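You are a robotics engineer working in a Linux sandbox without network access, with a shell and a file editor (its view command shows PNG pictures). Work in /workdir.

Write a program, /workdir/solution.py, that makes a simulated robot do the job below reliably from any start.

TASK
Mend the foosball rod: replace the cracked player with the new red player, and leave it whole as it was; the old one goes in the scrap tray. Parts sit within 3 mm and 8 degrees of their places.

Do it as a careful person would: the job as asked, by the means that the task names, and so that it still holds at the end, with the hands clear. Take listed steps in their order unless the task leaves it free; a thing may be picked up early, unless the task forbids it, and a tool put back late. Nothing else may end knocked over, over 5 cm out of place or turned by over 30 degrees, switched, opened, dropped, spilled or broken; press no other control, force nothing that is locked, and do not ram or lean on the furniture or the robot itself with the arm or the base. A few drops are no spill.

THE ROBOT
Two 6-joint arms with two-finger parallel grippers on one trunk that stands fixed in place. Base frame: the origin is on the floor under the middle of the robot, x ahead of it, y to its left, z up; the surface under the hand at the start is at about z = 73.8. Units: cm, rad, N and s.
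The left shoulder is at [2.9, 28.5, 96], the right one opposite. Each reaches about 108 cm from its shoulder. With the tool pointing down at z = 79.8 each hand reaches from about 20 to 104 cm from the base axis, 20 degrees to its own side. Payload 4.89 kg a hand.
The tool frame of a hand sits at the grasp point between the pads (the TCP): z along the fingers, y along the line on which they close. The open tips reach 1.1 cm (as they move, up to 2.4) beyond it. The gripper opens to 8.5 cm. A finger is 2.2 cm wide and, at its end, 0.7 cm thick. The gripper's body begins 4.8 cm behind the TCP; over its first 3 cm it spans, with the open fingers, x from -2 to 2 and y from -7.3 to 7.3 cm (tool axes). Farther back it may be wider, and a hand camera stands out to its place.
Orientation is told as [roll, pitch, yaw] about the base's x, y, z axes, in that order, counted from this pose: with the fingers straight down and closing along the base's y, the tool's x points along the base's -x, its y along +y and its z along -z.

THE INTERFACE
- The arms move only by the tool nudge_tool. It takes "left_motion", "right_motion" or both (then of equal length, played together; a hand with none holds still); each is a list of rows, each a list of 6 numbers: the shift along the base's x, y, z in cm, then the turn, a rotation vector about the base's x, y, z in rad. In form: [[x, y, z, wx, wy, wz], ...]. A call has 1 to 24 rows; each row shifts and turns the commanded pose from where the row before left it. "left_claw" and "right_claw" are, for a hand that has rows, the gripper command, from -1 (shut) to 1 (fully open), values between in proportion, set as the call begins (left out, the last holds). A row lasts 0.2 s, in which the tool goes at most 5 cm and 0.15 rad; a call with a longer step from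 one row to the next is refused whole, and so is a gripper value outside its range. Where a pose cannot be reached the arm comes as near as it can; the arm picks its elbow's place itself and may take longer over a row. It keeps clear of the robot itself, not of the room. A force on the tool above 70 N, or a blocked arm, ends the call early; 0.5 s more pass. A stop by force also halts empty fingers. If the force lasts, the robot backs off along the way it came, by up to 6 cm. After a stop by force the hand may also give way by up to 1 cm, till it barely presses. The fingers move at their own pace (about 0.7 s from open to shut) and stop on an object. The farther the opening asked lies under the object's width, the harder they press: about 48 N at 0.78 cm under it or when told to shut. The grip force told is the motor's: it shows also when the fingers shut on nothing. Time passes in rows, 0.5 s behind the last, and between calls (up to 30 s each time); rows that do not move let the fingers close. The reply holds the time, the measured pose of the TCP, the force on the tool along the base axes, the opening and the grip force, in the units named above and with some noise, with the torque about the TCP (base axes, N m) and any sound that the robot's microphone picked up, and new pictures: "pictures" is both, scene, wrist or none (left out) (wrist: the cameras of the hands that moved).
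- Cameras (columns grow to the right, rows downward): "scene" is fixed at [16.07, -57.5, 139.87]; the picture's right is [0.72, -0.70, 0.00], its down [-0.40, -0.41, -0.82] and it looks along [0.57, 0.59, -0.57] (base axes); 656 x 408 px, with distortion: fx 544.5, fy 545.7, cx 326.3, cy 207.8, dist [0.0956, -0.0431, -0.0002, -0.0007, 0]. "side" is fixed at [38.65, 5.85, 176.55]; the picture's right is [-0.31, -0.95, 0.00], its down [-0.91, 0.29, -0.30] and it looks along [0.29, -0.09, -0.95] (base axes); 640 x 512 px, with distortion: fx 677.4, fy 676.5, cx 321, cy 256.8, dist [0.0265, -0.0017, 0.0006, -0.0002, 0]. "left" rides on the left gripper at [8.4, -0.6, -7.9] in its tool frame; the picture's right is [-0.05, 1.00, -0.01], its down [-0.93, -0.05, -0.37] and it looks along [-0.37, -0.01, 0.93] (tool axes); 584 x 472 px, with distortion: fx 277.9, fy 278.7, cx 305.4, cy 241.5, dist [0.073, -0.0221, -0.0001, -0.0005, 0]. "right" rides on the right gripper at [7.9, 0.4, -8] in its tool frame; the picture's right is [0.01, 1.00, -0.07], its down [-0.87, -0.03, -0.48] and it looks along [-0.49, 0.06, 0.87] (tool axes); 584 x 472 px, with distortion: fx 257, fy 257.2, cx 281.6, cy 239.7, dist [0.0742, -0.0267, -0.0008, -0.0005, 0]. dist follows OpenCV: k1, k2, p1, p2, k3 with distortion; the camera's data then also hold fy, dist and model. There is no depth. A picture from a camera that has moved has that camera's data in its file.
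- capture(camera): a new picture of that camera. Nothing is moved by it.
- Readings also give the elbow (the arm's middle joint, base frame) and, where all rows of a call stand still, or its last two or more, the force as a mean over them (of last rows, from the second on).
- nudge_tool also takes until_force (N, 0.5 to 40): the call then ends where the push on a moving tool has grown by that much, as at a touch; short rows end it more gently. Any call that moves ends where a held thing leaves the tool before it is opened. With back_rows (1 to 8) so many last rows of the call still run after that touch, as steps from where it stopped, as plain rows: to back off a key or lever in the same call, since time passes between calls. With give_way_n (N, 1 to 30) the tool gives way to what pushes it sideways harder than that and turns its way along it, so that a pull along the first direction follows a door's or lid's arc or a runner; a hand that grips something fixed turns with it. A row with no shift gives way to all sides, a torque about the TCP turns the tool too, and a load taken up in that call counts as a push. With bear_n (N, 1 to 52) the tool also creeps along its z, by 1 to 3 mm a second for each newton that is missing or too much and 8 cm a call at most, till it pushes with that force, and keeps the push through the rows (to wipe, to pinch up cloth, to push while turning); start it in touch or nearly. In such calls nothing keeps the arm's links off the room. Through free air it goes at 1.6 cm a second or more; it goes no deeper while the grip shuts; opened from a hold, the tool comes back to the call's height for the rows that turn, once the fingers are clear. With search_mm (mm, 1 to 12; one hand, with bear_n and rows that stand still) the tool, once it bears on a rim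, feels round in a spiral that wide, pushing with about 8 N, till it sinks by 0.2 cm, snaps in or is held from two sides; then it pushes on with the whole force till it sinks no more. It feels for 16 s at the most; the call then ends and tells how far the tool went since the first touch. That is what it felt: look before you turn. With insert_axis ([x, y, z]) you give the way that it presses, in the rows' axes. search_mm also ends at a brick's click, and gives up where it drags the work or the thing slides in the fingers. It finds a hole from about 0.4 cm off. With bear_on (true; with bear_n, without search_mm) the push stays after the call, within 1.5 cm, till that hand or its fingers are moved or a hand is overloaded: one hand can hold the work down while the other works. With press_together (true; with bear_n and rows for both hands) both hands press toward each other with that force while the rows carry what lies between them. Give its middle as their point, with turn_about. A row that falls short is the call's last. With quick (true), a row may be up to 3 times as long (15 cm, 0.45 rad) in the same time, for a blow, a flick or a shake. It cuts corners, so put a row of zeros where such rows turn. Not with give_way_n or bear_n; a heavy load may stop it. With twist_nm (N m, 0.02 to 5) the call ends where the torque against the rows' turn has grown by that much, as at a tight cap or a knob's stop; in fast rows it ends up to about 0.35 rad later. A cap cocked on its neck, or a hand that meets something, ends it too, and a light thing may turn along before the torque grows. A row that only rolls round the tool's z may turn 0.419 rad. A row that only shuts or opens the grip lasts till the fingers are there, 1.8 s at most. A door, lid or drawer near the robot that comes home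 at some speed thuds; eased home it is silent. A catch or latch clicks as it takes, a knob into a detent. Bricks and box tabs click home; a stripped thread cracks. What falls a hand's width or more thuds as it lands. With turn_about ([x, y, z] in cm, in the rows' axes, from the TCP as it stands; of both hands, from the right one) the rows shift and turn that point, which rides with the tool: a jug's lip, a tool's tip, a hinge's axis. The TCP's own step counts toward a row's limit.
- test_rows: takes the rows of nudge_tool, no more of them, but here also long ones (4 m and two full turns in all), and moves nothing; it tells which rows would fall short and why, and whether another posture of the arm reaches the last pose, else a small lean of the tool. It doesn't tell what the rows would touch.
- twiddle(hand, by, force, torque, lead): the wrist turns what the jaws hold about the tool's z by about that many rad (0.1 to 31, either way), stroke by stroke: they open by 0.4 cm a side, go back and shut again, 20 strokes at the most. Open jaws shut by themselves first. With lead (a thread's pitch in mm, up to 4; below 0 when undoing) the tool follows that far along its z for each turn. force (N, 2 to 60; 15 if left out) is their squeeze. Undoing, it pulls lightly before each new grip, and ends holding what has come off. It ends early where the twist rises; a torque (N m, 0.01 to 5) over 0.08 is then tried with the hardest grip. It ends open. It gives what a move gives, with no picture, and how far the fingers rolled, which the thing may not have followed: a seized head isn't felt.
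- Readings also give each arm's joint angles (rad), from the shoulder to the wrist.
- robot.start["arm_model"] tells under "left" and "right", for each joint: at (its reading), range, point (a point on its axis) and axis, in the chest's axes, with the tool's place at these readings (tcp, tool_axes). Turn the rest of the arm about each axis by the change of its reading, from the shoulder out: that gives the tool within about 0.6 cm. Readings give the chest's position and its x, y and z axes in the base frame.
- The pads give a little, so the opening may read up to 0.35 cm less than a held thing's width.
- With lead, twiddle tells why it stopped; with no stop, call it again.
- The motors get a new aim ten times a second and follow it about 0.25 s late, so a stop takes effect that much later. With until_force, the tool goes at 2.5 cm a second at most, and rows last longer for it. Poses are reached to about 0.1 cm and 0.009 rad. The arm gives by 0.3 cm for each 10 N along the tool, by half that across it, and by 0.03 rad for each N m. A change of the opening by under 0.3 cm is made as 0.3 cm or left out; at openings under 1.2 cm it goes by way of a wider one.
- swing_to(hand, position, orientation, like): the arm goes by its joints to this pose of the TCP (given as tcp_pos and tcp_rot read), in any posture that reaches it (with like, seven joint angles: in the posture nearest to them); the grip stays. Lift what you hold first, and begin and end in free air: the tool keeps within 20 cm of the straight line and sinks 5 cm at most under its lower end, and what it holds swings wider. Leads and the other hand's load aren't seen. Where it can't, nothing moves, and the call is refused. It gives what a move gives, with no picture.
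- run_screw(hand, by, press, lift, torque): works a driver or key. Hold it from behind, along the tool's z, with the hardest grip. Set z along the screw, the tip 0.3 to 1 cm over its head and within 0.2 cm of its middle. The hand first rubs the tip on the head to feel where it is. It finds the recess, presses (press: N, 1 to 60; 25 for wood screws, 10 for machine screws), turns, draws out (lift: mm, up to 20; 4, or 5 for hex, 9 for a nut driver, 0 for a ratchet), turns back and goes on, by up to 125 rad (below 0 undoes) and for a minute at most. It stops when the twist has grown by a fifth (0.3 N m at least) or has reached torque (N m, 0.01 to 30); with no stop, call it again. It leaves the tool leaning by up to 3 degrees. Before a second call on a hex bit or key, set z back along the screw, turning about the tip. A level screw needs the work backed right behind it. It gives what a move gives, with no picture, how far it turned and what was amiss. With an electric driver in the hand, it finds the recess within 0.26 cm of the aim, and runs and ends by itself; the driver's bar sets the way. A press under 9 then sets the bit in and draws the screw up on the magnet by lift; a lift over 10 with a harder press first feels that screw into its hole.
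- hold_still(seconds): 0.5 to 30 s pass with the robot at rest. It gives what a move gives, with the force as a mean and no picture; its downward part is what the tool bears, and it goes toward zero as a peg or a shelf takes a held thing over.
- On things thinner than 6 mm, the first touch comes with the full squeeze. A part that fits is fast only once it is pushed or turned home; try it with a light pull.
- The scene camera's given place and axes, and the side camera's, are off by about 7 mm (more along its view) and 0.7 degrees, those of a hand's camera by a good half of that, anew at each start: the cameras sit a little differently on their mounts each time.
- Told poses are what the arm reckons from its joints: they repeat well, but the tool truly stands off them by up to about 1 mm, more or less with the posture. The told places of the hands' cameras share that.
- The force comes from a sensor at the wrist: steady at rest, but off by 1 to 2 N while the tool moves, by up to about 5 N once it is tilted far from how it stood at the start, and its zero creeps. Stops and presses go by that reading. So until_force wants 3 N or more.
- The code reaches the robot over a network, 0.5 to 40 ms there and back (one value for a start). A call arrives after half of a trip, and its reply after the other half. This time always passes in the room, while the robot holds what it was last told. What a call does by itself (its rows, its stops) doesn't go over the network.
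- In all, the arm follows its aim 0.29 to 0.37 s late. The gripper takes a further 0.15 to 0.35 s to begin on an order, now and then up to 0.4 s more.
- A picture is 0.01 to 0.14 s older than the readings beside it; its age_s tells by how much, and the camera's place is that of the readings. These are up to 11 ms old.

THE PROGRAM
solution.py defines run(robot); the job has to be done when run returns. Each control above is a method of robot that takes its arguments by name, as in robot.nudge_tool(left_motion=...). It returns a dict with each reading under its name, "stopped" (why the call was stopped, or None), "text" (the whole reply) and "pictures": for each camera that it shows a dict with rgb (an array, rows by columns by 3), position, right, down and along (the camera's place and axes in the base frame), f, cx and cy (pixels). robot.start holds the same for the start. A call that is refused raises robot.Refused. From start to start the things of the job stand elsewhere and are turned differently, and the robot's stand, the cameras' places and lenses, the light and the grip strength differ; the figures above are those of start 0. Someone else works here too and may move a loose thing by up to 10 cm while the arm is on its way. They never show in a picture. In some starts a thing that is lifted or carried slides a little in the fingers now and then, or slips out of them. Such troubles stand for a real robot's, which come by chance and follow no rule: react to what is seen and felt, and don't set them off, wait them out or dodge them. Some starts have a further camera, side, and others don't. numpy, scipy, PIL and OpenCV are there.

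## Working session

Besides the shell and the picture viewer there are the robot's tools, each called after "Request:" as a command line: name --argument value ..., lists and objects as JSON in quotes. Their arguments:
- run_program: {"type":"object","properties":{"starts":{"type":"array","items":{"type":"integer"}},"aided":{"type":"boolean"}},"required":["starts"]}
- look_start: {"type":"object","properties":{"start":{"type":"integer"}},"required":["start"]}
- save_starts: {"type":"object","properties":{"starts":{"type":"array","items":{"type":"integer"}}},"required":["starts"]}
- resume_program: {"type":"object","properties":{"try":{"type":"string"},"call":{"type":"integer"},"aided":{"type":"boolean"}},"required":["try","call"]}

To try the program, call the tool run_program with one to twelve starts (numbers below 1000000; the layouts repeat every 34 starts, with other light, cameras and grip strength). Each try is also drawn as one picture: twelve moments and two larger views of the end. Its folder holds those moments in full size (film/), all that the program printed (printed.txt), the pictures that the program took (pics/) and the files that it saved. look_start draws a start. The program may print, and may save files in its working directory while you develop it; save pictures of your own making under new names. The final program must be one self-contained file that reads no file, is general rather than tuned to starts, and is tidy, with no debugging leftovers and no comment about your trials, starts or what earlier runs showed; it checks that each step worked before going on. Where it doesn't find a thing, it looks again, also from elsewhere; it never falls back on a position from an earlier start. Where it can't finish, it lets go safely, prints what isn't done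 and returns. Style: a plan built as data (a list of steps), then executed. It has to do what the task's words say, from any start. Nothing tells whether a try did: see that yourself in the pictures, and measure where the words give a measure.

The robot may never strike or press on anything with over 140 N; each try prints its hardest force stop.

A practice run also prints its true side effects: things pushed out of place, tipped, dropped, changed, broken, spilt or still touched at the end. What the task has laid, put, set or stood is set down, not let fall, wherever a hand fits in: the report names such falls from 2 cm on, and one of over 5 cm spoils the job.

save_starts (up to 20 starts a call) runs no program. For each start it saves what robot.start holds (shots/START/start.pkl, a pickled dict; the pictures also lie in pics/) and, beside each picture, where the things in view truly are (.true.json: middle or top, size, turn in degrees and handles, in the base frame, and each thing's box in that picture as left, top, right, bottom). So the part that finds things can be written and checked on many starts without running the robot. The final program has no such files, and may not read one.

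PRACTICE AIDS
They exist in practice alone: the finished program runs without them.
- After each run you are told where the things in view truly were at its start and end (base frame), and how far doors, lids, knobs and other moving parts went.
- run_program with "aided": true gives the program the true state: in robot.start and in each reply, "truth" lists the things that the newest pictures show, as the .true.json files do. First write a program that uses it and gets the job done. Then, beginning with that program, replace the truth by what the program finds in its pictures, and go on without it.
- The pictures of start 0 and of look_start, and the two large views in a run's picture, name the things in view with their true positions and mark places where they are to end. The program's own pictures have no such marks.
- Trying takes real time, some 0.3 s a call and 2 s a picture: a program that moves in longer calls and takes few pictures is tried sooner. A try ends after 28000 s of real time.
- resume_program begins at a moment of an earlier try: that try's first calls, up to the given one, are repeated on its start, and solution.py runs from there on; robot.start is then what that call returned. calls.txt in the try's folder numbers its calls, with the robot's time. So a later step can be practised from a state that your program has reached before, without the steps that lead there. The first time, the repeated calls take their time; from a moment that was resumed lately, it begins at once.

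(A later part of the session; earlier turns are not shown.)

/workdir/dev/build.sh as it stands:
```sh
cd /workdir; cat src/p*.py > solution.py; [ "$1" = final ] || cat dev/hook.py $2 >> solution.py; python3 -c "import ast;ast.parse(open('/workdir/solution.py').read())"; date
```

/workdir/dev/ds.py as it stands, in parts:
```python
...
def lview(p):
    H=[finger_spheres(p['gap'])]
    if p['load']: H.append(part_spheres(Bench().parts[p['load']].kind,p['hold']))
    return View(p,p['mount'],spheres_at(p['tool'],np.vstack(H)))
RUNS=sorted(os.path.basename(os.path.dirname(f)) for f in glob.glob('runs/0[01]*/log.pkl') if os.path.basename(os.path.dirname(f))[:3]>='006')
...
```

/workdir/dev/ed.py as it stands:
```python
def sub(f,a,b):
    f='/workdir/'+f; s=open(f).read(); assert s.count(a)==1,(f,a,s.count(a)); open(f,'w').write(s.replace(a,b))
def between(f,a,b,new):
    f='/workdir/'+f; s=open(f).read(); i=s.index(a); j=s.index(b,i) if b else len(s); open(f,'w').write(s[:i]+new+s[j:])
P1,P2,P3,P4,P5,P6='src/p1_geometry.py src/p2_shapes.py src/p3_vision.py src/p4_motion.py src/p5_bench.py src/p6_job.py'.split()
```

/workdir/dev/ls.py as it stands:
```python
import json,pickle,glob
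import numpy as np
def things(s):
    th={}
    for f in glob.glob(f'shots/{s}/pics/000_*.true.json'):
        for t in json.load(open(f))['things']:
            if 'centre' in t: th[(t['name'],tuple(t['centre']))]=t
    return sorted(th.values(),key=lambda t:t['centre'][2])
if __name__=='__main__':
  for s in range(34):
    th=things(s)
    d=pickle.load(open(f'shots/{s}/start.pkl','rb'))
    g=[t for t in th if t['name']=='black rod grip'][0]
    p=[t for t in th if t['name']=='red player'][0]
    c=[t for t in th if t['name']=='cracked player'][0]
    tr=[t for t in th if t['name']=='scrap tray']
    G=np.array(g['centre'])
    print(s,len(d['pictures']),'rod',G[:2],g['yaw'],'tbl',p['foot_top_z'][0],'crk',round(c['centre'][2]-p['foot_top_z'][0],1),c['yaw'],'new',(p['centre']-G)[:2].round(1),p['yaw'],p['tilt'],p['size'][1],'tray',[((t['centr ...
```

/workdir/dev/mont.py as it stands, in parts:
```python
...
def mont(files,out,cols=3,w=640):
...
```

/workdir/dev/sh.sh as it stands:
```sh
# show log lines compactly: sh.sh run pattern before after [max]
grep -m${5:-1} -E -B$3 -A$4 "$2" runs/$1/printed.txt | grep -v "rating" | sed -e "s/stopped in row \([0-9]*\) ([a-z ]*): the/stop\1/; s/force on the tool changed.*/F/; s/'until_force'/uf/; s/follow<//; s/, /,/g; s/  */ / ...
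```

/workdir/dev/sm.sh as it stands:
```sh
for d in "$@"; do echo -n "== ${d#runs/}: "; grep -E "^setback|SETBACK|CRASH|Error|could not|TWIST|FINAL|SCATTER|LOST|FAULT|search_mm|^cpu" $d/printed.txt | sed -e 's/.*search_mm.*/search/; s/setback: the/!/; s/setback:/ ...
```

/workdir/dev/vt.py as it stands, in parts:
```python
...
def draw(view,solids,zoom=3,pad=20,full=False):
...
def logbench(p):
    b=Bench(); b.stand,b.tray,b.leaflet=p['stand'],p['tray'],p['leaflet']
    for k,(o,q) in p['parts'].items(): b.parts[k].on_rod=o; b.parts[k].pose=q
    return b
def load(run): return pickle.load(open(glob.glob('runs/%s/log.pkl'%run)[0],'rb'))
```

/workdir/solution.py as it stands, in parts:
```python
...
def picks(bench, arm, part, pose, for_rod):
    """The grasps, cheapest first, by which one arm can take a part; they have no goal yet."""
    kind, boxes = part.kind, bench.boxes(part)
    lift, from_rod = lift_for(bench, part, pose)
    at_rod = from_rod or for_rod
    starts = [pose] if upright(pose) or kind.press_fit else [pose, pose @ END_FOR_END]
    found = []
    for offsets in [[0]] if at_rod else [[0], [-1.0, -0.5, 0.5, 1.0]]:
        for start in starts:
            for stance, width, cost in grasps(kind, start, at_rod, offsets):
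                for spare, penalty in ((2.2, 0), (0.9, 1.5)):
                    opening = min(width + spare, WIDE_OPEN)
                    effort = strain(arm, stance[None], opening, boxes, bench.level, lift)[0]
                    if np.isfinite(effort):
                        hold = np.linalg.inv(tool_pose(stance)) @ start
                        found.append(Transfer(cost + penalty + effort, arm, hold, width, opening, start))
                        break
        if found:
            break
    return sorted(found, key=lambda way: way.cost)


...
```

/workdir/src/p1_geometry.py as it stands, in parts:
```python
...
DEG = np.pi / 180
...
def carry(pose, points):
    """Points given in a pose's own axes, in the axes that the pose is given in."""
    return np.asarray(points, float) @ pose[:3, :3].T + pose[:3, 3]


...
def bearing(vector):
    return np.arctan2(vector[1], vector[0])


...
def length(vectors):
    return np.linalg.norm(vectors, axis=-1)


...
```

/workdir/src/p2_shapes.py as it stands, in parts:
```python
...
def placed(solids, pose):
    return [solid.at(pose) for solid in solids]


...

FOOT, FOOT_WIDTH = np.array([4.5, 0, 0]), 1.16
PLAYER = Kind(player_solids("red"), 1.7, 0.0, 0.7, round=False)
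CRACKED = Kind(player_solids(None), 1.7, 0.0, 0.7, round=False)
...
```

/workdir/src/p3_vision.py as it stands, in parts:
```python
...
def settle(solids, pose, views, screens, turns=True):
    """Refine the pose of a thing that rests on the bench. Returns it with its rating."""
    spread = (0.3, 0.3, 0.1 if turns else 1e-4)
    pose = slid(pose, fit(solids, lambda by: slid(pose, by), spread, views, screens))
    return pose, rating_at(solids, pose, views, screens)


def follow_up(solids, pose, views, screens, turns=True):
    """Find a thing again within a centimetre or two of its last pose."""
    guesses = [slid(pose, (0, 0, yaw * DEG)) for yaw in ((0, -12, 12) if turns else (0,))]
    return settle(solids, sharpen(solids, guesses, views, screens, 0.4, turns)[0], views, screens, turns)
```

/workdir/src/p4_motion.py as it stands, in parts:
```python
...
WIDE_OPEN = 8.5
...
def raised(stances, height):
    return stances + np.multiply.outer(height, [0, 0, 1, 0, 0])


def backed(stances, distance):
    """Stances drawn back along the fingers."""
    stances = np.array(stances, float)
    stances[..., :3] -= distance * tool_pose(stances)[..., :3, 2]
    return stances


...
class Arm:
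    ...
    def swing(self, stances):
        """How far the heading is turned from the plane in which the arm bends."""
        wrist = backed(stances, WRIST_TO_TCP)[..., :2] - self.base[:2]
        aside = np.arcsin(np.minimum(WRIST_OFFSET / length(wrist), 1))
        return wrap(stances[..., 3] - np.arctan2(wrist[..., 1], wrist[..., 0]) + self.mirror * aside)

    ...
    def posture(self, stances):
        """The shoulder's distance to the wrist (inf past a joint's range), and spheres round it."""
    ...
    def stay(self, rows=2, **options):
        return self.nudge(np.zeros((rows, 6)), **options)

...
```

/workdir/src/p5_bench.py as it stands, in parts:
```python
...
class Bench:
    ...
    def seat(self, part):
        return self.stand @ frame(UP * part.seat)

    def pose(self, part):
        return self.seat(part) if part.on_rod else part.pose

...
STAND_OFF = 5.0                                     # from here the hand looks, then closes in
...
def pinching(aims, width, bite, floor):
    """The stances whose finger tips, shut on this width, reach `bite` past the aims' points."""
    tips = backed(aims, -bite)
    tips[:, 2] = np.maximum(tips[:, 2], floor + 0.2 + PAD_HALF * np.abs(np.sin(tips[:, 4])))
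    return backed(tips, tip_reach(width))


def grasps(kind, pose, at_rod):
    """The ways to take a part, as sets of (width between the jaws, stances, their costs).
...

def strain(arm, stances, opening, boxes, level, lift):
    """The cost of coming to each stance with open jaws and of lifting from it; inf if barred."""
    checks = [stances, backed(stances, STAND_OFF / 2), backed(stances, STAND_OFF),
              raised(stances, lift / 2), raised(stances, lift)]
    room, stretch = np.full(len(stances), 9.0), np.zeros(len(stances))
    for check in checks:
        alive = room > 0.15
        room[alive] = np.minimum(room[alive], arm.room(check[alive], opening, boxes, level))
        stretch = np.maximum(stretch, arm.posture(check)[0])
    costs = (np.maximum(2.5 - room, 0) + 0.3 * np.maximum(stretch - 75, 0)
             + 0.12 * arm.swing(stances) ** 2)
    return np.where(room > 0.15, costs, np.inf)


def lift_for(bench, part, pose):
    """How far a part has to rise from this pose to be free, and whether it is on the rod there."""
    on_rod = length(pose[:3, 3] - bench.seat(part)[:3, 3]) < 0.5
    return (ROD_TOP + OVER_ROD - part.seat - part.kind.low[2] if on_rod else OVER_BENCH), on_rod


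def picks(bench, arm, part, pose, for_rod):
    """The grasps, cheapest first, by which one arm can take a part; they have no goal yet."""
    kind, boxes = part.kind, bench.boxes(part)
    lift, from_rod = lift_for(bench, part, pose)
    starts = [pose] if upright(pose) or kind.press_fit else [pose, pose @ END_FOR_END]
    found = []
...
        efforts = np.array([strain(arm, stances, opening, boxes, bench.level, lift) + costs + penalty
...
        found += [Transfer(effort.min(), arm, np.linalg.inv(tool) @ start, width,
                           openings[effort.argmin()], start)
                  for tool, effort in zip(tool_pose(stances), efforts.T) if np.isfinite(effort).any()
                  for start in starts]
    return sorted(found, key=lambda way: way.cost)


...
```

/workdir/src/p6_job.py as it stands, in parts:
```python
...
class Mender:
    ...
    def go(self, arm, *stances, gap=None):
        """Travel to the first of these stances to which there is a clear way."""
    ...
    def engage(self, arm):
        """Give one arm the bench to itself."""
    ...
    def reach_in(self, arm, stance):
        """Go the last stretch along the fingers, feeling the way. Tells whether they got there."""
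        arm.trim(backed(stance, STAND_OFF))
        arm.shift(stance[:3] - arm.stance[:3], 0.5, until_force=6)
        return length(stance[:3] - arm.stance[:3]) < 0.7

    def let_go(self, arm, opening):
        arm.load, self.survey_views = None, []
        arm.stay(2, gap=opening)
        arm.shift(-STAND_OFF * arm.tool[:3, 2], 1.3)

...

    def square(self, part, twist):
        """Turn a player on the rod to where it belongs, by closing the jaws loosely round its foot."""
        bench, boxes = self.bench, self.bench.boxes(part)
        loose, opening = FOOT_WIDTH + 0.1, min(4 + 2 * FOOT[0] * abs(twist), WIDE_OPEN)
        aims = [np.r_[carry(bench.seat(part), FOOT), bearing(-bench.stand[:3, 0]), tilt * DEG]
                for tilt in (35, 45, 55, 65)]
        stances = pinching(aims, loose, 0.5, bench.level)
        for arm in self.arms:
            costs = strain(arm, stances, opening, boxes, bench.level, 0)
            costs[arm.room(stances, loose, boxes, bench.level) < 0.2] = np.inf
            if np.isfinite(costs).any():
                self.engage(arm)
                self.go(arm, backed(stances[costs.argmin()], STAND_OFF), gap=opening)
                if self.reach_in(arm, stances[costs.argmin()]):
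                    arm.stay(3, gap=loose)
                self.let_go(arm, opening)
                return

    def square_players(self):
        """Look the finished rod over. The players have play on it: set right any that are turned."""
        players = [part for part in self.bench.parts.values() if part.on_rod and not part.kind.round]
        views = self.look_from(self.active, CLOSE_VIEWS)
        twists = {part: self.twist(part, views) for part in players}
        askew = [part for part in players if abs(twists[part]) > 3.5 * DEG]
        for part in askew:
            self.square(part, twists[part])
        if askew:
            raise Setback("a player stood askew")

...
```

```bash
cd /workdir && cat > /tmp/e.py <<'E'
exec(open('dev/ed.py').read())
between(P5,'def strain(','def lift_for','''def strain(arm, stances, opening, boxes, level, lift, least_room=0.15):
    """The cost of coming to each stance with open jaws and of lifting from it; inf if barred."""
    checks = [stances, backed(stances, STAND_OFF / 2), backed(stances, STAND_OFF),
              raised(stances, lift / 2), raised(stances, lift)]
    room, stretch = np.full(len(stances), 9.0), np.zeros(len(stances))
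    for check in checks:
        alive = room > least_room
        room[alive] = np.minimum(room[alive], arm.room(check[alive], opening, boxes, level))
        stretch = np.maximum(stretch, arm.posture(check)[0])
    costs = (np.maximum(2.5 - room, 0) + 30 * np.maximum(0.15 - room, 0)
             + 0.3 * np.maximum(stretch - 75, 0) + 0.12 * arm.swing(stances) ** 2)
    return np.where(room > least_room, costs, np.inf)


''')
between(P5,"    for width, stances, costs in grasps(kind, pose, from_rod or for_rod):","        found += [",'''    at_rod = from_rod or for_rod
    least_room = 0.15 if at_rod else -0.3       # what has rolled against something needs the margins
    for width, stances, costs in grasps(kind, pose, at_rod):
        openings = np.minimum(width + np.array([2.2, 0.9]), WIDE_OPEN)
        efforts = np.array([strain(arm, stances, opening, boxes, bench.level, lift, least_room)
                            + costs + penalty for opening, penalty in zip(openings, (0, 1.5))])
''')
sub(P2,"FOOT, FOOT_WIDTH = np.array([4.5, 0, 0]), 1.16\n","PLAYER_ENDS = [(4.5, 1.16), (-1.77, 1.36)]       # the foot's and the head's place along x, and width\n")
between(P6,"    def square(self","    def square_players",'''    def square(self, part, twist):
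        """Turn a player on the rod to where it belongs, by closing the jaws loosely round one end."""
        bench, boxes = self.bench, self.bench.boxes(part)
        for (x, width), arm in product(PLAYER_ENDS, self.arms):
            loose, opening = width + 0.05, min(4 + 2 * abs(x * twist), WIDE_OPEN)
            aims = [np.r_[carry(bench.seat(part), (x, 0, 0)), bearing(-x * bench.stand[:3, 0]), tilt]
                    for tilt in np.arange(35, 80, 10) * DEG]
            stances = pinching(aims, loose, 0.3, bench.level)
            costs = strain(arm, stances, opening, boxes, bench.level, 0, least_room=0)
            if np.isfinite(costs).any():
                self.engage(arm)
                self.go(arm, backed(stances[costs.argmin()], STAND_OFF), gap=opening)
                if self.reach_in(arm, stances[costs.argmin()]):
                    arm.stay(3, gap=loose)
                self.let_go(arm, opening)
                return

''')
E
python3 /tmp/e.py; export OMP_NUM_THREADS=1 OPENBLAS_NUM_THREADS=1; time timeout 560 python3 dev/t6.py; bash dev/build.sh
```

```text
[(4, 'o..')]
free max t 4 
tray max t 4 12:bum[-36   4]
stand max t 6 1:bum[1 5] 16:spa[-4  4]
leaflet max t 5 4:top[39 21] 5:bum[ 0 20] 6:gri[36 19] 9:top[-7 11] 11:spa[ 6 12] 12:spa[37 21] 16:top[ 4 18] 18:spa[15 16] 22:top[ 4 16] 31:bum[32 17] 33:spa[ 3 17]
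in max t 4 12:bum[-29  -1]
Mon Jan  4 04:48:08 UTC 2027
real	1m42.537s
user	3m21.731s
sys	0m0.779s
```

Request:
run_program --starts '[35,36,38,40,42,43,44,52]' --aided true

```text
start 35: the program ran to its end; ended at 388 s after 173 calls; force stops 0; side effects: none; picture: runs/011_start35/film.png
truly, at the start (base frame, cm): rubber bumper middle [67.5, -13.7, 78.0], turned -90.0 degrees; red player middle [67.5, -15.0, 79.9], turned -90.0 degrees; white spacer middle [67.5, -13.7, 82.7], turned -90.0 degrees; red player middle [52.9, -19.7, 74.7], turned -79.0 degrees; white spacer middle [67.5, -13.8, 88.3], turned -90.0 degrees; red player middle [67.5, -15.0, 91.1], turned -90.0 degrees; rubber bumper middle [67.5, -13.8, 93.0], turned -90.0 degrees; black rod grip middle [67.5, -13.7, 98.9], turned -90.0 degrees; cracked player middle [67.5, -15.0, 85.5], turned -90.0 degrees; scrap tray top [69.0, 13.5, 74.1], turned -76.0 degrees; scrap tray middle [69.0, 13.5, 75.1], turned -76.0 degrees
truly, at the end (base frame, cm): rubber bumper middle [67.5, -13.7, 78.0], turned -90.0 degrees; red player middle [67.5, -15.0, 79.9], turned -90.0 degrees; white spacer middle [67.5, -13.7, 82.7], turned -90.0 degrees; red player middle [67.5, -15.0, 85.5], turned -90.0 degrees; white spacer middle [67.5, -13.7, 88.3], turned -99.0 degrees; red player middle [67.5, -15.0, 91.1], turned -90.0 degrees; rubber bumper middle [67.5, -13.7, 93.0], turned -92.0 degrees; black rod grip middle [67.5, -13.7, 98.9], turned -89.0 degrees; cracked player middle [68.6, 13.0, 75.1], turned 135.0 degrees; scrap tray top [69.0, 13.5, 74.1], turned -76.0 degrees; yellow bumper skirt middle [48.5, -61.4, 74.6], turned -81.0 degrees
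                                                                                                                                                                                                                                                                                                                                                                                                                                                                                                                                                                                                                                                                                                                                                                                                                                                                                                                                                                                                                                                                                                                                                                                                                                                                                                                                                                                                                                                                                                                                                                                                                                                                                                                                                                                                                                                                                                                                                                                                                                                                                                                                                                                                                                                                                                                                                                                                                                                                                                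                                                                                                  .

start 36: the program ran to its end; ended at 391 s after 162 calls; force stops 0; side effects: none; picture: runs/011_start36/film.png
truly, at the start (base frame, cm): rubber bumper middle [76.0, -8.8, 79.1], turned -94.0 degrees; red player middle [75.9, -10.1, 81.0], turned -94.0 degrees; white spacer middle [76.0, -8.8, 83.8], turned -94.0 degrees; red player middle [75.2, -27.9, 75.8], turned 113.0 degrees; white spacer middle [76.0, -8.8, 89.4], turned -94.0 degrees; red player middle [75.9, -10.1, 92.2], turned -94.0 degrees; rubber bumper middle [76.0, -8.8, 94.1], turned -94.0 degrees; black rod grip middle [76.0, -8.8, 100.0], turned -94.0 degrees; cracked player middle [75.9, -10.1, 86.6], turned -94.0 degrees; scrap tray top [80.9, 17.9, 75.2], turned -96.0 degrees
truly, at the end (base frame, cm): rubber bumper middle [76.0, -8.8, 79.1], turned -94.0 degrees; red player middle [76.0, -10.1, 81.0], turned -94.0 degrees; white spacer middle [76.0, -8.8, 83.8], turned -94.0 degrees; red player middle [76.0, -10.0, 86.6], turned -94.0 degrees; white spacer middle [76.1, -8.8, 89.4], turned -94.0 degrees; red player middle [76.0, -10.1, 92.2], turned -93.0 degrees; rubber bumper middle [76.0, -8.8, 94.1], turned -86.0 degrees; black rod grip middle [76.0, -8.8, 100.0], turned -94.0 degrees; cracked player middle [80.5, 17.5, 76.2], turned -139.0 degrees; scrap tray top [80.9, 17.9, 75.2], turned -96.0 degrees; skirt spring middle [52.7, -64.0, 75.3], turned -68.0 degrees
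                                                                                                                                                                                                                                                                                                                                                                                                                                                                                                                                                                                                                                                                                                                                                                                                                                                                                                                                                                                                                                                                                                                                                                                                                                                                                                                                                                                                                                                                                                                                                                                                                                                                                                                                                                                                                                                                                                                                                                                                                                                                                                                                                                                                                                                                                                                                                                                                                                                                                                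                                                                                                  .

start 38: the program ran to its end; ended at 373 s after 162 calls; force stops 0; side effects: none; picture: runs/011_start38/film.png
truly, at the start (base frame, cm): rubber bumper middle [65.5, 6.8, 78.8], turned -79.0 degrees; red player middle [65.7, 5.5, 80.7], turned -79.0 degrees; white spacer middle [65.5, 6.8, 83.5], turned -79.0 degrees; red player middle [77.7, 10.5, 75.5], turned 75.0 degrees; white spacer middle [65.5, 6.7, 89.0], turned -79.0 degrees; red player middle [65.7, 5.5, 91.8], turned -79.0 degrees; rubber bumper middle [65.5, 6.7, 93.7], turned -79.0 degrees; black rod grip middle [65.5, 6.8, 99.6], turned -79.0 degrees; cracked player middle [65.7, 5.5, 86.2], turned -79.0 degrees; scrap tray top [63.5, 32.4, 74.9], turned -73.0 degrees; valve plunger middle [63.5, 51.6, 76.9], turned -77.0 degrees; scrap tray middle [63.5, 32.4, 75.9], turned -73.0 degrees; plunger rest middle [63.3, 52.5, 75.6], turned -77.0 degrees
truly, at the end (base frame, cm): rubber bumper middle [65.5, 6.8, 78.8], turned -79.0 degrees; red player middle [65.7, 5.5, 80.7], turned -79.0 degrees; white spacer middle [65.5, 6.8, 83.5], turned -79.0 degrees; red player middle [65.7, 5.5, 86.2], turned -79.0 degrees; white spacer middle [65.5, 6.8, 89.0], turned -69.0 degrees; red player middle [65.7, 5.5, 91.8], turned -78.0 degrees; rubber bumper middle [65.5, 6.8, 93.8], turned -65.0 degrees; black rod grip middle [65.5, 6.8, 99.6], turned -79.0 degrees; cracked player middle [63.3, 32.2, 75.9], turned -94.0 degrees; scrap tray top [63.5, 32.4, 74.9], turned -73.0 degrees
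                                                                                                                                                                                                                                                                                                                                                                                                                                                                                                                                                                                                                                                                                                                                                                                                                                                                                                                                                                                                                                                                                                                                                                                                                                                                                                                                                                                                                                                                                                                                                                                                                                                                                                                                                                                                                                                                                                                                                                                                                                                                                                                                                                                                                                                                                                                                                                                                                                                                                                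                                                                                                  .

start 40: the program ran to its end; ended at 373 s after 160 calls; force stops 0; side effects: none; picture: runs/011_start40/film.png
truly, at the start (base frame, cm): rubber bumper middle [76.1, -9.9, 78.7], turned -86.0 degrees; red player middle [76.2, -11.1, 80.6], turned -86.0 degrees; white spacer middle [76.1, -9.9, 83.4], turned -86.0 degrees; red player middle [66.7, 1.3, 75.4], turned -145.0 degrees; white spacer middle [76.1, -9.9, 88.9], turned -86.0 degrees; red player middle [76.2, -11.2, 91.7], turned -86.0 degrees; rubber bumper middle [76.1, -9.9, 93.6], turned -86.0 degrees; black rod grip middle [76.1, -9.9, 99.5], turned -86.0 degrees; cracked player middle [76.2, -11.2, 86.1], turned -86.0 degrees; scrap tray top [78.8, 18.0, 74.8], turned -72.0 degrees
truly, at the end (base frame, cm): rubber bumper middle [76.1, -9.9, 78.7], turned -86.0 degrees; red player middle [76.2, -11.1, 80.6], turned -86.0 degrees; white spacer middle [76.1, -9.9, 83.4], turned -86.0 degrees; red player middle [76.2, -11.1, 86.1], turned -86.0 degrees; white spacer middle [76.1, -9.9, 88.9], turned -86.0 degrees; red player middle [76.2, -11.2, 91.7], turned -86.0 degrees; rubber bumper middle [76.1, -9.8, 93.6], turned -84.0 degrees; black rod grip middle [76.1, -9.9, 99.5], turned -86.0 degrees; cracked player middle [78.6, 17.6, 75.8], turned -161.0 degrees; scrap tray top [78.8, 18.0, 74.8], turned -72.0 degrees
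                                                                                                                                                                                                                                                                                                                                                                                                                                                                                                                                                                                                                                                                                                                                                                                                                                                                                                                                                                                                                                                                                                                                                                                                                                                                                                                                                                                                                                                                                                                                                                                                                                                                                                                                                                                                                                                                                                                                                                                                                                                                                                                                                                                                                                                                                                                                                                                                                                                                                                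                                                                                                  .

start 42: the program ran to its end; ended at 418 s after 188 calls; force stops 0; side effects: none; picture: runs/011_start42/film.png
truly, at the start (base frame, cm): rubber bumper middle [68.7, 19.6, 78.0], turned -95.0 degrees; red player middle [68.6, 18.3, 79.9], turned -95.0 degrees; white spacer middle [68.7, 19.6, 82.7], turned -95.0 degrees; red player middle [60.9, 5.0, 74.7], turned 170.0 degrees; white spacer middle [68.7, 19.5, 88.3], turned -95.0 degrees; red player middle [68.6, 18.3, 91.1], turned -95.0 degrees; rubber bumper middle [68.7, 19.5, 93.0], turned -95.0 degrees; black rod grip middle [68.7, 19.6, 98.9], turned -95.0 degrees; cracked player middle [68.6, 18.3, 85.5], turned -95.0 degrees; scrap tray top [74.2, 42.4, 74.1], turned -97.0 degrees
truly, at the end (base frame, cm): rubber bumper middle [68.7, 19.6, 78.0], turned -95.0 degrees; red player middle [68.6, 18.3, 79.9], turned -95.0 degrees; white spacer middle [68.7, 19.6, 82.7], turned -95.0 degrees; red player middle [68.6, 18.3, 85.5], turned -95.0 degrees; white spacer middle [68.7, 19.6, 88.3], turned 51.0 degrees; red player middle [68.6, 18.3, 91.1], turned -95.0 degrees; rubber bumper middle [68.7, 19.6, 93.0], turned -95.0 degrees; black rod grip middle [68.7, 19.6, 98.9], turned -95.0 degrees; cracked player middle [73.9, 42.1, 75.1], turned -125.0 degrees; scrap tray top [74.2, 42.4, 74.1], turned -97.0 degrees
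                                                                                                                                                                                                                                                                                                                                                                                                                                                                                                                                                                                                                                                                                                                                                                                                                                                                                                                                                                                                                                                                                                                                                                                                                                                                                                                                                                                                                                                                                                                                                                                                                                                                                                                                                                                                                                                                                                                                                                                                                                                                                                                                                                                                                                                                                                                                                                                                                                                                                                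                                                                                                  .

start 43: the program ran to its end; ended at 426 s after 188 calls; force stops 0; side effects: none; picture: runs/011_start43/film.png
truly, at the start (base frame, cm): rubber bumper middle [73.4, -37.2, 77.5], turned -89.0 degrees; red player middle [73.4, -38.5, 79.3], turned -89.0 degrees; white spacer middle [73.4, -37.2, 82.1], turned -89.0 degrees; red player middle [81.5, -52.2, 74.2], turned -69.0 degrees; white spacer middle [73.4, -37.2, 87.7], turned -89.0 degrees; red player middle [73.4, -38.5, 90.5], turned -89.0 degrees; rubber bumper middle [73.4, -37.3, 92.4], turned -89.0 degrees; black rod grip middle [73.4, -37.2, 98.3], turned -89.0 degrees; cracked player middle [73.4, -38.5, 84.9], turned -89.0 degrees; scrap tray top [77.9, -13.3, 73.6], turned -88.0 degrees
truly, at the end (base frame, cm): rubber bumper middle [73.4, -37.2, 77.5], turned -89.0 degrees; red player middle [73.4, -38.5, 79.3], turned -89.0 degrees; white spacer middle [73.4, -37.2, 82.1], turned -89.0 degrees; red player middle [73.4, -38.5, 84.9], turned -89.0 degrees; white spacer middle [73.4, -37.2, 87.7], turned -88.0 degrees; red player middle [73.4, -38.5, 90.5], turned -90.0 degrees; rubber bumper middle [73.4, -37.2, 92.4], turned -80.0 degrees; black rod grip middle [73.4, -37.2, 98.3], turned -88.0 degrees; cracked player middle [77.4, -13.4, 74.6], turned -119.0 degrees; scrap tray top [77.9, -13.3, 73.6], turned -88.0 degrees
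                                                                                                                                                                                                                                                                                                                                                                                                                                                                                                                                                                                                                                                                                                                                                                                                                                                                                                                                                                                                                                                                                                                                                                                                                                                                                                                                                                                                                                                                                                                                                                                                                                                                                                                                                                                                                                                                                                                                                                                                                                                                                                                                                                                                                                                                                                                                                                                                                                                                                                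                                                                                                  .

start 44: the program ran to its end; ended at 388 s after 174 calls; force stops 0; side effects: none; picture: runs/011_start44/film.png
truly, at the start (base frame, cm): rubber bumper middle [72.0, -14.6, 79.0], turned -104.0 degrees; red player middle [71.7, -15.8, 80.9], turned -104.0 degrees; white spacer middle [72.0, -14.6, 83.7], turned -104.0 degrees; red player middle [71.4, -37.8, 75.7], turned 52.0 degrees; white spacer middle [72.0, -14.6, 89.3], turned -104.0 degrees; red player middle [71.6, -15.9, 92.1], turned -104.0 degrees; rubber bumper middle [71.9, -14.6, 94.0], turned -104.0 degrees; black rod grip middle [72.0, -14.6, 99.9], turned -104.0 degrees; cracked player middle [71.7, -15.8, 86.5], turned -104.0 degrees; scrap tray top [82.6, 8.3, 75.1], turned -109.0 degrees
truly, at the end (base frame, cm): rubber bumper middle [72.0, -14.6, 79.0], turned -104.0 degrees; red player middle [71.7, -15.8, 80.9], turned -104.0 degrees; white spacer middle [72.0, -14.6, 83.7], turned -104.0 degrees; red player middle [71.7, -15.8, 86.5], turned -104.0 degrees; white spacer middle [72.0, -14.5, 89.3], turned -114.0 degrees; red player middle [71.6, -15.8, 92.1], turned -104.0 degrees; rubber bumper middle [72.0, -14.6, 94.0], turned -102.0 degrees; black rod grip middle [72.0, -14.6, 99.9], turned -104.0 degrees; cracked player middle [82.2, 8.1, 76.1], turned 166.0 degrees; scrap tray top [82.6, 8.3, 75.1], turned -109.0 degrees; yellow bumper skirt middle [50.6, -54.2, 75.6], turned -59.0 degrees; skirt spring middle [42.5, -70.8, 75.2], turned -149.0 degrees; white bumper body middle [52.2, -66.7, 76.3], turned -160.0 degrees
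                                                                                                                                                                                                                                                                                                                                                                                                                                                                                                                                                                                                                                                                                                                                                                                                                                                                                                                                                                                                                                                                                                                                                                                                                                                                                                                                                                                                                                                                                                                                                                                                                                                                                                                                                                                                                                                                                                                                                                                                                                                                                                                                                                                                                                                                                                                                                                                                                                                                                                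                                                                                                  .

start 52: the program ran to its end; ended at 535 s after 243 calls; force stops 0; side effects: none; picture: runs/011_start52/film.png
truly, at the start (base frame, cm): rubber bumper middle [83.7, 18.7, 78.0], turned -59.0 degrees; red player middle [84.3, 17.6, 79.9], turned -59.0 degrees; white spacer middle [83.7, 18.7, 82.7], turned -59.0 degrees; red player middle [91.9, 27.0, 74.7], turned -50.0 degrees; white spacer middle [83.7, 18.6, 88.2], turned -59.0 degrees; red player middle [84.3, 17.5, 91.0], turned -59.0 degrees; rubber bumper middle [83.7, 18.6, 92.9], turned -59.0 degrees; black rod grip middle [83.7, 18.7, 98.8], turned -59.0 degrees; cracked player middle [84.3, 17.6, 85.4], turned -59.0 degrees; scrap tray top [74.0, 44.8, 74.1], turned -58.0 degrees
truly, at the end (base frame, cm): rubber bumper middle [83.7, 18.7, 78.0], turned -59.0 degrees; red player middle [84.3, 17.6, 79.9], turned -59.0 degrees; white spacer middle [83.7, 18.7, 82.7], turned -59.0 degrees; red player middle [84.3, 17.6, 85.4], turned -60.0 degrees; white spacer middle [83.7, 18.7, 88.2], turned 118.0 degrees; red player middle [84.3, 17.6, 91.0], turned -60.0 degrees; rubber bumper middle [83.7, 18.7, 92.9], turned -57.0 degrees; black rod grip middle [83.7, 18.7, 98.8], turned -59.0 degrees; cracked player middle [73.5, 45.2, 75.1], turned 31.0 degrees; scrap tray top [74.0, 44.8, 74.1], turned -58.0 degrees
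                                                                                                                                                                                                                                                                                                                                                                                                                                                                                                                                                                                                                                                                                                                                                                                                                                                                                                                                                                                                                                                                                                                                                                                                                                                                                                                                                                                                                                                                                                                                                                                                                                                                                                                                                                                                                                                                                                                                                                                                                                                                                                                                                                                                                                                                                                                                                                                                                                                                                                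                                                                                                  .
```

```bash
cd /workdir && bash dev/sm.sh runs/011_*; cat runs/011_*/printed.txt | grep "rating" | awk '{print $3, $2}' | sort | awk '{a[$1]=a[$1]" "$2; n[$1]++} END{for(k in a) print k, n[k], substr(a[k],1,70)}'; grep -h "stop at" runs/011_*/printed.txt | awk '{print $3}' | sort -n | sed -n '1,3p;$p' | tr '\n' ' '
```

```text
== 011_start35: ! grip gone;bot 0.0 /-0;top -1.5 /-0;new 0.0 /-0;cpu 43;

== 011_start36: 3 search;bot 0.0 /1;top 0.0 /2;new 0.0 /1;cpu 39;

== 011_start38: search;bot -1.5 /0;top 0.0 /1;new 0.0 /0;cpu 39;

== 011_start40: bot 0.0 /0;top 0.0 /0;new 0.0 /0;cpu 41;

== 011_start42: ! spacer slipped;search;bot -1.5 /-0;top -1.5 /-0;new 0.0 /-0;cpu 46;

== 011_start43: ! new gone;search;bot -1.5 /-0;top -1.5 /-1;new -1.5 /-0;cpu 48;

== 011_start44: bot 0.0 /-0;top -1.5 /-0;new 0.0 /-0;cpu 41;

== 011_start52: ! spacer slipped;! jaws did not close on the spacer;! spacer slipped;! top slipped;bot 1.5 /0;top -1.5 /-1;new 0.0 /-1;cpu 53;

settle<follow_up<measure_stand<carry_out 8  0.80 0.81 0.81 0.82 0.85 0.88 0.92 0.92
settle<follow_up<confirm<set_down 43  0.43 0.48 0.54 0.60 0.67 0.68 0.69 0.70 0.71 0.72 0.72 0.73 0.74 0.76
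settle<follow_up<confirm<grasp 48  0.05 0.57 0.63 0.66 0.68 0.71 0.73 0.74 0.74 0.75 0.76 0.77 0.77 0.80
calibrate<measure_stand<carry_out 16  0.55 0.55 0.58 0.58 0.58 0.58 0.59 0.59 0.59 0.59 0.60 0.60 0.63 0.63
calibrate<find_stand<carry_out 8  0.51 0.56 0.58 0.58 0.59 0.61 0.63 0.65
settle<find_tray<carry_out 8  0.70 0.73 0.75 0.76 0.78 0.81 0.84 0.88
settle<sight_part<find_part 36  0.00 0.00 0.00 0.00 0.00 0.00 0.01 0.02 0.04 0.05 0.05 0.07 0.11 0.11
settle<sight_part<find_part<carry_out 48  0.00 0.00 0.00 0.02 0.03 0.03 0.04 0.05 0.06 0.06 0.07 0.10 0.11 0.11
settle<follow_up<sight_part<find_part 3  0.00 0.20 0.37
settle<find_tray<take_off 2  0.76 0.89
settle<find_tray<set_down 8  0.73 0.74 0.77 0.78 0.81 0.85 0.87 0.90
settle<find_tray<put_on 4  0.73 0.87 0.87 0.88
-0.10 -0.08 -0.05 0.28 
```

View /workdir/runs/011_start52/film.png

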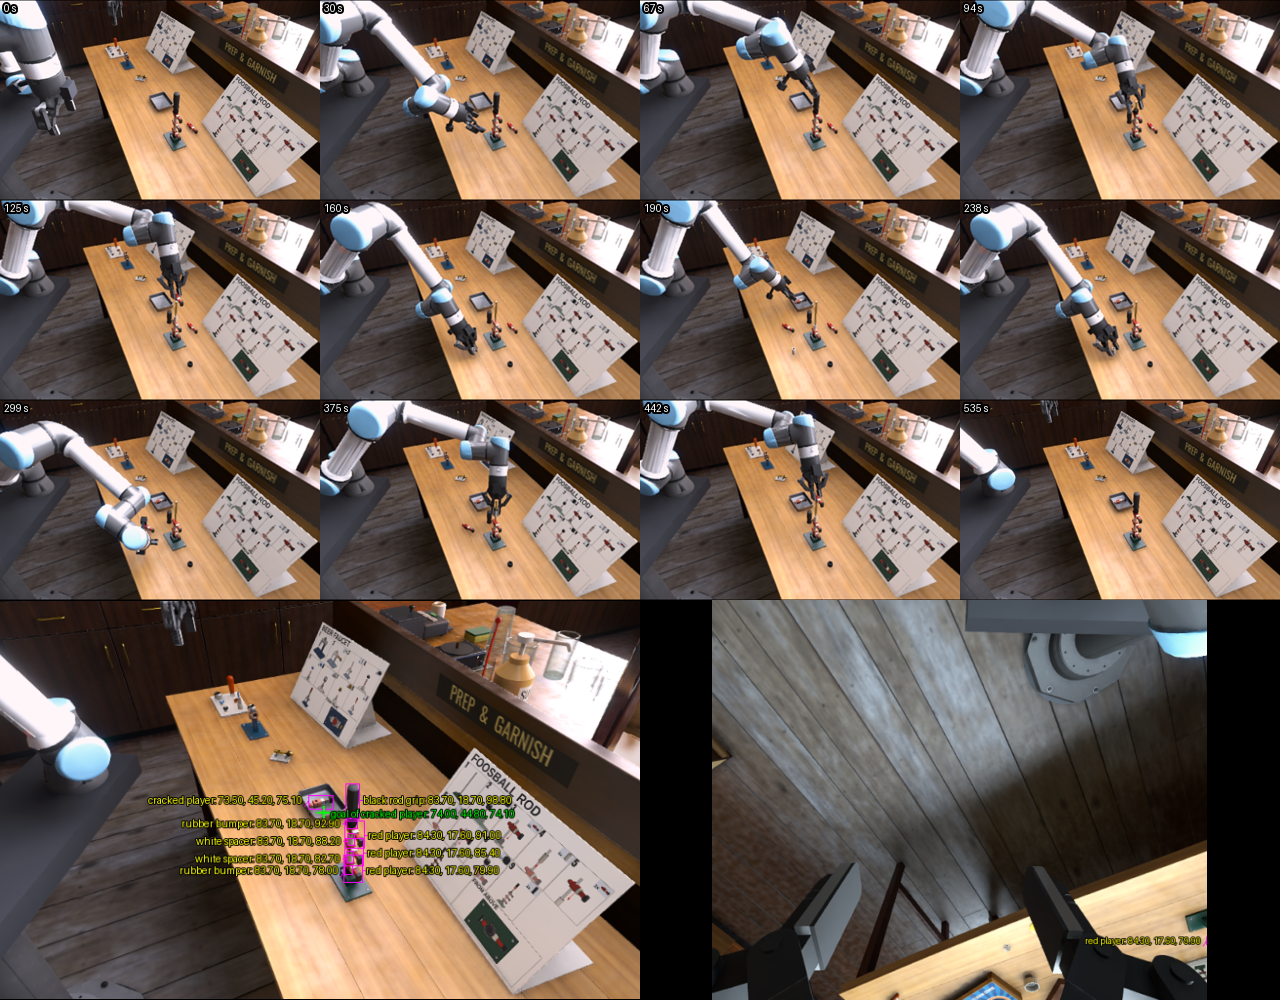

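```bash
cd /workdir && bash dev/sh.sh 011_start52 "^setback" 2 0 4 170; bash dev/sh.sh 011_start42 "^setback" 2 0 4 170; for r in 36 38 43; do echo == $r; grep -E -B12 -A1 "search_mm" runs/011_start$r/printed.txt | grep -E "CMP|shift<thread|search_mm|stay<grasp" | sed -e "s/stopped in row.*//; s/{.*}//; s/, /,/g; s/  */ /g" | cut -c1-150; done
```

```text
 #105 245.2 l go<convey 9 [77.5,13.48,102.56] F [-0.1,-1.5,-1.3] gap 1.48 42.8 
 #106 246.6 l go<convey 7 [80.96,16.88,102.64] F [-1.0,-1.2,-0.6] gap 0.0 31.5 ['heard: thud,thud','stop5 held thing left the tool; the commanded pose is now the ']
setback: the spacer slipped out of the fingers
--
 #115 266.1 l stay<let_go<grasp 2 [83.22,19.36,89.43] F [0.3,-1.6,-0.2] gap 3.69 0.1 
 #116 267.6 l shift<let_go<grasp 4 [81.63,22.25,93.23] F [0.5,-1.8,-1.4] gap 3.69 
setback: the jaws did not close on the spacer
--
 #130 295.4 l shift<lift 5 [64.01,18.61,80.5] F [-0.5,-0.9,-1.7] gap 1.48 42.7 
 #131 298.9 l go<convey 21 [71.08,11.18,79.91] F [-1.5,0.8,-0.4] gap 0.0 33.1 ['stop15 held thing left the tool; the commanded pose is now the']
setback: the spacer slipped out of the fingers
--
 #175 394.4 l go<convey 6 [73.7,23.17,80.51] F [-0.4,-1.1,-0.9] gap 1.73 42.7 
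 #176 397.1 l go<convey 9 [73.6,23.18,102.41] F [-0.1,-1.1,-1.3] gap 0.0 34.2 ['heard: thud','stop9 held thing left the tool; the commanded pose is now the ']
setback: the top player slipped out of the fingers
 #57 145.9 l shift<lift 14 [68.36,19.96,102.89] F [-0.1,0.1,0.0] gap 1.49 42.7 
 #58 147.7 l go<convey 8 [75.7,26.09,102.82] F [0.4,-0.1,0.1] gap 0.0 31.5 ['heard: thud','stop7 held thing left the tool; the commanded pose is now the ']
setback: the spacer slipped out of the fingers
== 36
CMP confirm new player err [ 0.08 -0.06 0.04] yaw 114/113 tilt 0/0
 #82 197.8 r stay<grasp 3 [75.36,-28.22,77.66] F [0.4,0.0,-0.7] gap 1.73 40.9 
 #89 212.2 r shift<thread 9 [76.03,-9.74,101.66] F [-3.0,0.9,0.3] gap 1.73 40.9 ['
 #90 224.8 r stay<thread 2 [76.01,-9.73,93.7] F [-2.9,1.3,2.6] gap 1.73 41.0 
CMP confirm top player err [0.03 0.03 0.04] yaw -155/-154 tilt 0/0
 #113 271.4 r stay<grasp 3 [66.76,-19.77,77.62] F [0.2,-0.7,0.4] gap 1.73 40.6 
 #120 283.6 r shift<thread 9 [76.04,-9.41,101.65] F [-0.1,-1.1,1.4] gap 1.73 40.6 ['
 #121 299.7 r stay<thread 2 [76.0,-9.47,93.98] F [0.4,0.1,2.2] gap 1.73 40.1 ['the right tool went since the first touch: [-0.06,-0.02,0.01]','
CMP confirm bumper err [-0.1 0.04 0.04] yaw 175/-178 tilt 0/0
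 #129 315.8 r stay<grasp 3 [76.35,3.16,77.75] F [0.3,-0.1,0.5] gap 2.2 11.1 
 #134 326.2 r shift<thread 9 [76.08,-9.58,101.84] F [-0.7,-0.6,2.6] gap 2.2 11.3 ['
 #135 335.6 r stay<thread 2 [75.97,-9.61,96.03] F [1.0,-0.5,1.9] gap 2.27 14.8 ['the right tool went since the first touch: [-0.1,-0.05,-0.04]','
== 38
CMP confirm bumper err [-0. 0. -0.11] yaw 11/23 tilt 0/0
 #128 297.8 l stay<grasp 3 [67.52,-8.21,77.2] F [1.4,1.6,-0.6] gap 2.08 12.8 
 #133 308.4 l shift<thread 9 [65.31,7.61,101.24] F [0.2,-1.2,-0.3] gap 2.08 12.8 ['
 #134 317.0 l stay<thread 2 [65.22,7.67,95.53] F [1.1,-0.4,0.6] gap 2.2 16.7 ['the left tool went since the first touch: [-0.09,0.03,-0.02]','
== 43
CMP confirm top player err [ 0.05 0.02 -0.1 ] yaw -29/-29 tilt 0/0
 #137 315.7 r stay<grasp 3 [62.44,-24.46,76.03] F [-0.8,0.7,-1.4] gap 1.73 43.4 
 #144 328.1 r shift<thread 9 [73.41,-36.5,100.07] F [-0.4,0.6,-1.4] gap 1.73 44.4 ['
 #145 337.9 r stay<thread 2 [73.35,-36.5,92.43] F [0.4,1.0,-0.3] gap 1.73 43.6 ['the right tool went since the first touch: [-0.06,-0.02,0.01]','
```

```bash
cd /workdir && grep -h "stay<grasp" runs/011_*/printed.txt | awk '{print $(NF-1), $NF}' | awk '$1>1.85&&$1<2.4' | tr '\n' ';'; echo; grep -h "stay<grasp" runs/011_*/printed.txt | awk '{print $(NF-1)}' | sort | uniq -c | awk '{printf "%s:%s ",$2,$1}'; echo; grep -h "snap" runs/011_*/printed.txt | grep -o "stay<[a-z_<]* [0-9]* {[^}]*}\|lower<.*" | cut -c1-60 | sort | uniq -c; grep -h "CMP confirm" runs/011_*/printed.txt | python3 -c "
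import sys,re,numpy as np,collections
D=collections.defaultdict(list)
for l in sys.stdin:
    m=re.match(r'CMP confirm (.*) err \[(.*)\]',l)
    if m: D[m[1]].append(np.hypot(*np.array(m[2].split(),float)[:2]))
for k,v in D.items(): print(k,np.sort(v)[-4:].round(2))"; grep -h -A1 "rating.*confirm" runs/011_*/printed.txt | grep -v "^--" | paste - - | awk '$2<0.65' | sed 's/settle<follow_up<//; s/\[[^]]*\]//; s/  */ /g' | cut -c1-110; grep -h -B2 "^setback.*where it was" runs/011_*/printed.txt | cut -c1-140
```

```text
2.28 21.5;2.16 12.1;2.27 16.1;2.2 11.1;2.24 20.5;2.08 12.8;2.27 19.9;2.16 14.2;2.28 15.6;2.21 9.3;2.27 15.9;2.16 11.6;2.27 14.0;2.16 10.2;2.28 15.2;2.17 12.1;
0.8:1 1.43:3 1.44:5 1.48:8 1.49:4 1.72:16 1.73:19 2.08:1 2.16:4 2.17:1 2.2:1 2.21:1 2.24:1 2.27:4 2.28:3 2.51:6 2.52:7 2.53:2 2.56:1 
      6 stay<send_home<thread 5 {'bear_n': 26}
      2 stay<send_home<thread 5 {'bear_n': 38}
bumper [0.11 0.11 0.14 0.14]
top player [0.1  0.1  0.13 0.13]
spacer [0.1  0.15 0.15 0.16]
cracked player [0.06 0.09 0.1  0.14]
new player [0.07 0.1  0.1  0.12]
grip [0.12 0.12 0.17 0.17]
 rating 0.43 confirm<set_down 	CMP confirm grip None [[70.5, -28.6, 77.5]]
 rating 0.60 confirm<set_down 	CMP confirm cracked player err [ 0.08 -0.12 -0.03] yaw -161/-161 tilt 0/0
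 rating 0.54 confirm<set_down 	CMP confirm spacer err [-0. -0.03 -0.1 ] yaw -149/-148 tilt 0/0
 rating 0.48 confirm<set_down 	CMP confirm cracked player err [ 0.06 -0.01 -0.15] yaw -119/-119 tilt 0/0
 rating 0.05 confirm<grasp 	CMP confirm new player None [[73.4, -38.5, 79.4], [76.4, -52.5, 74.2], [64.2, -25.
 rating 0.63 confirm<grasp 	CMP confirm new player err [-0. 0. -0.1] yaw -149/-149 tilt 0/0
 rating 0.57 confirm<grasp 	CMP confirm spacer err [-0. -0.03 -0.1 ] yaw -149/-148 tilt 0/0
  rating 0.43 settle<follow_up<confirm<set_down [ 69.63 -28.71  77.54]
CMP confirm grip None [[70.5, -28.6, 77.5]]
setback: the grip is not where it was
--
  rating 0.05 settle<follow_up<confirm<grasp [ 79.19 -52.38  74.1 ]
CMP confirm new player None [[73.4, -38.5, 79.4], [76.4, -52.5, 74.2], [64.2, -25.4, 74.2]]
setback: the new player is not where it was
```

```bash
cd /workdir && cat > dev/t4.py <<'E'
from ds import *
ims=[]
for r in [r for r in RUNS if r[:3]=='011']:
  for p in load(r):
    if p['who'].split('<')[0] in('set_down','grasp'):
        b=logbench(p); v=lview(p)
        n=min((n for n,q in b.parts.items() if q.pose is not None and not q.on_rod),key=lambda n:length(b.parts[n].pose[:3,3]-carry(p['tool'],(0,0,6)))); q=b.parts[n]
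        f,rr=follow_up(q.kind.solids,q.pose,[v],(),turns=not q.kind.round); s,rs=settle(q.kind.solids,q.pose,[v],(),turns=not q.kind.round)
        if rr<.64 or rs-rr>.04:
            print(r,n,'%.2f %.2f'%(rr,rs),(f-q.pose)[:2,3],(s-q.pose)[:2,3]); ims+=[draw(v,placed(q.kind.solids,x),2,25) for x in (f,s)]
mont(ims[:10],'v/a.png',5,260)
E
python3 dev/t4.py
```

```text
011_start35 grip 0.43 0.81 [-0.94 -0.06] [0.09 0.02]
011_start43 spacer 0.54 0.54 [-0.    0.15] [-0.    0.14]
011_start43 new player 0.05 0.01 [-1.85 -1.3 ] [0.01 0.01]
011_start43 new player 0.63 0.63 [0.03 0.03] [0.03 0.04]
011_start43 spacer 0.57 0.57 [0.01 0.11] [0.01 0.11]
```

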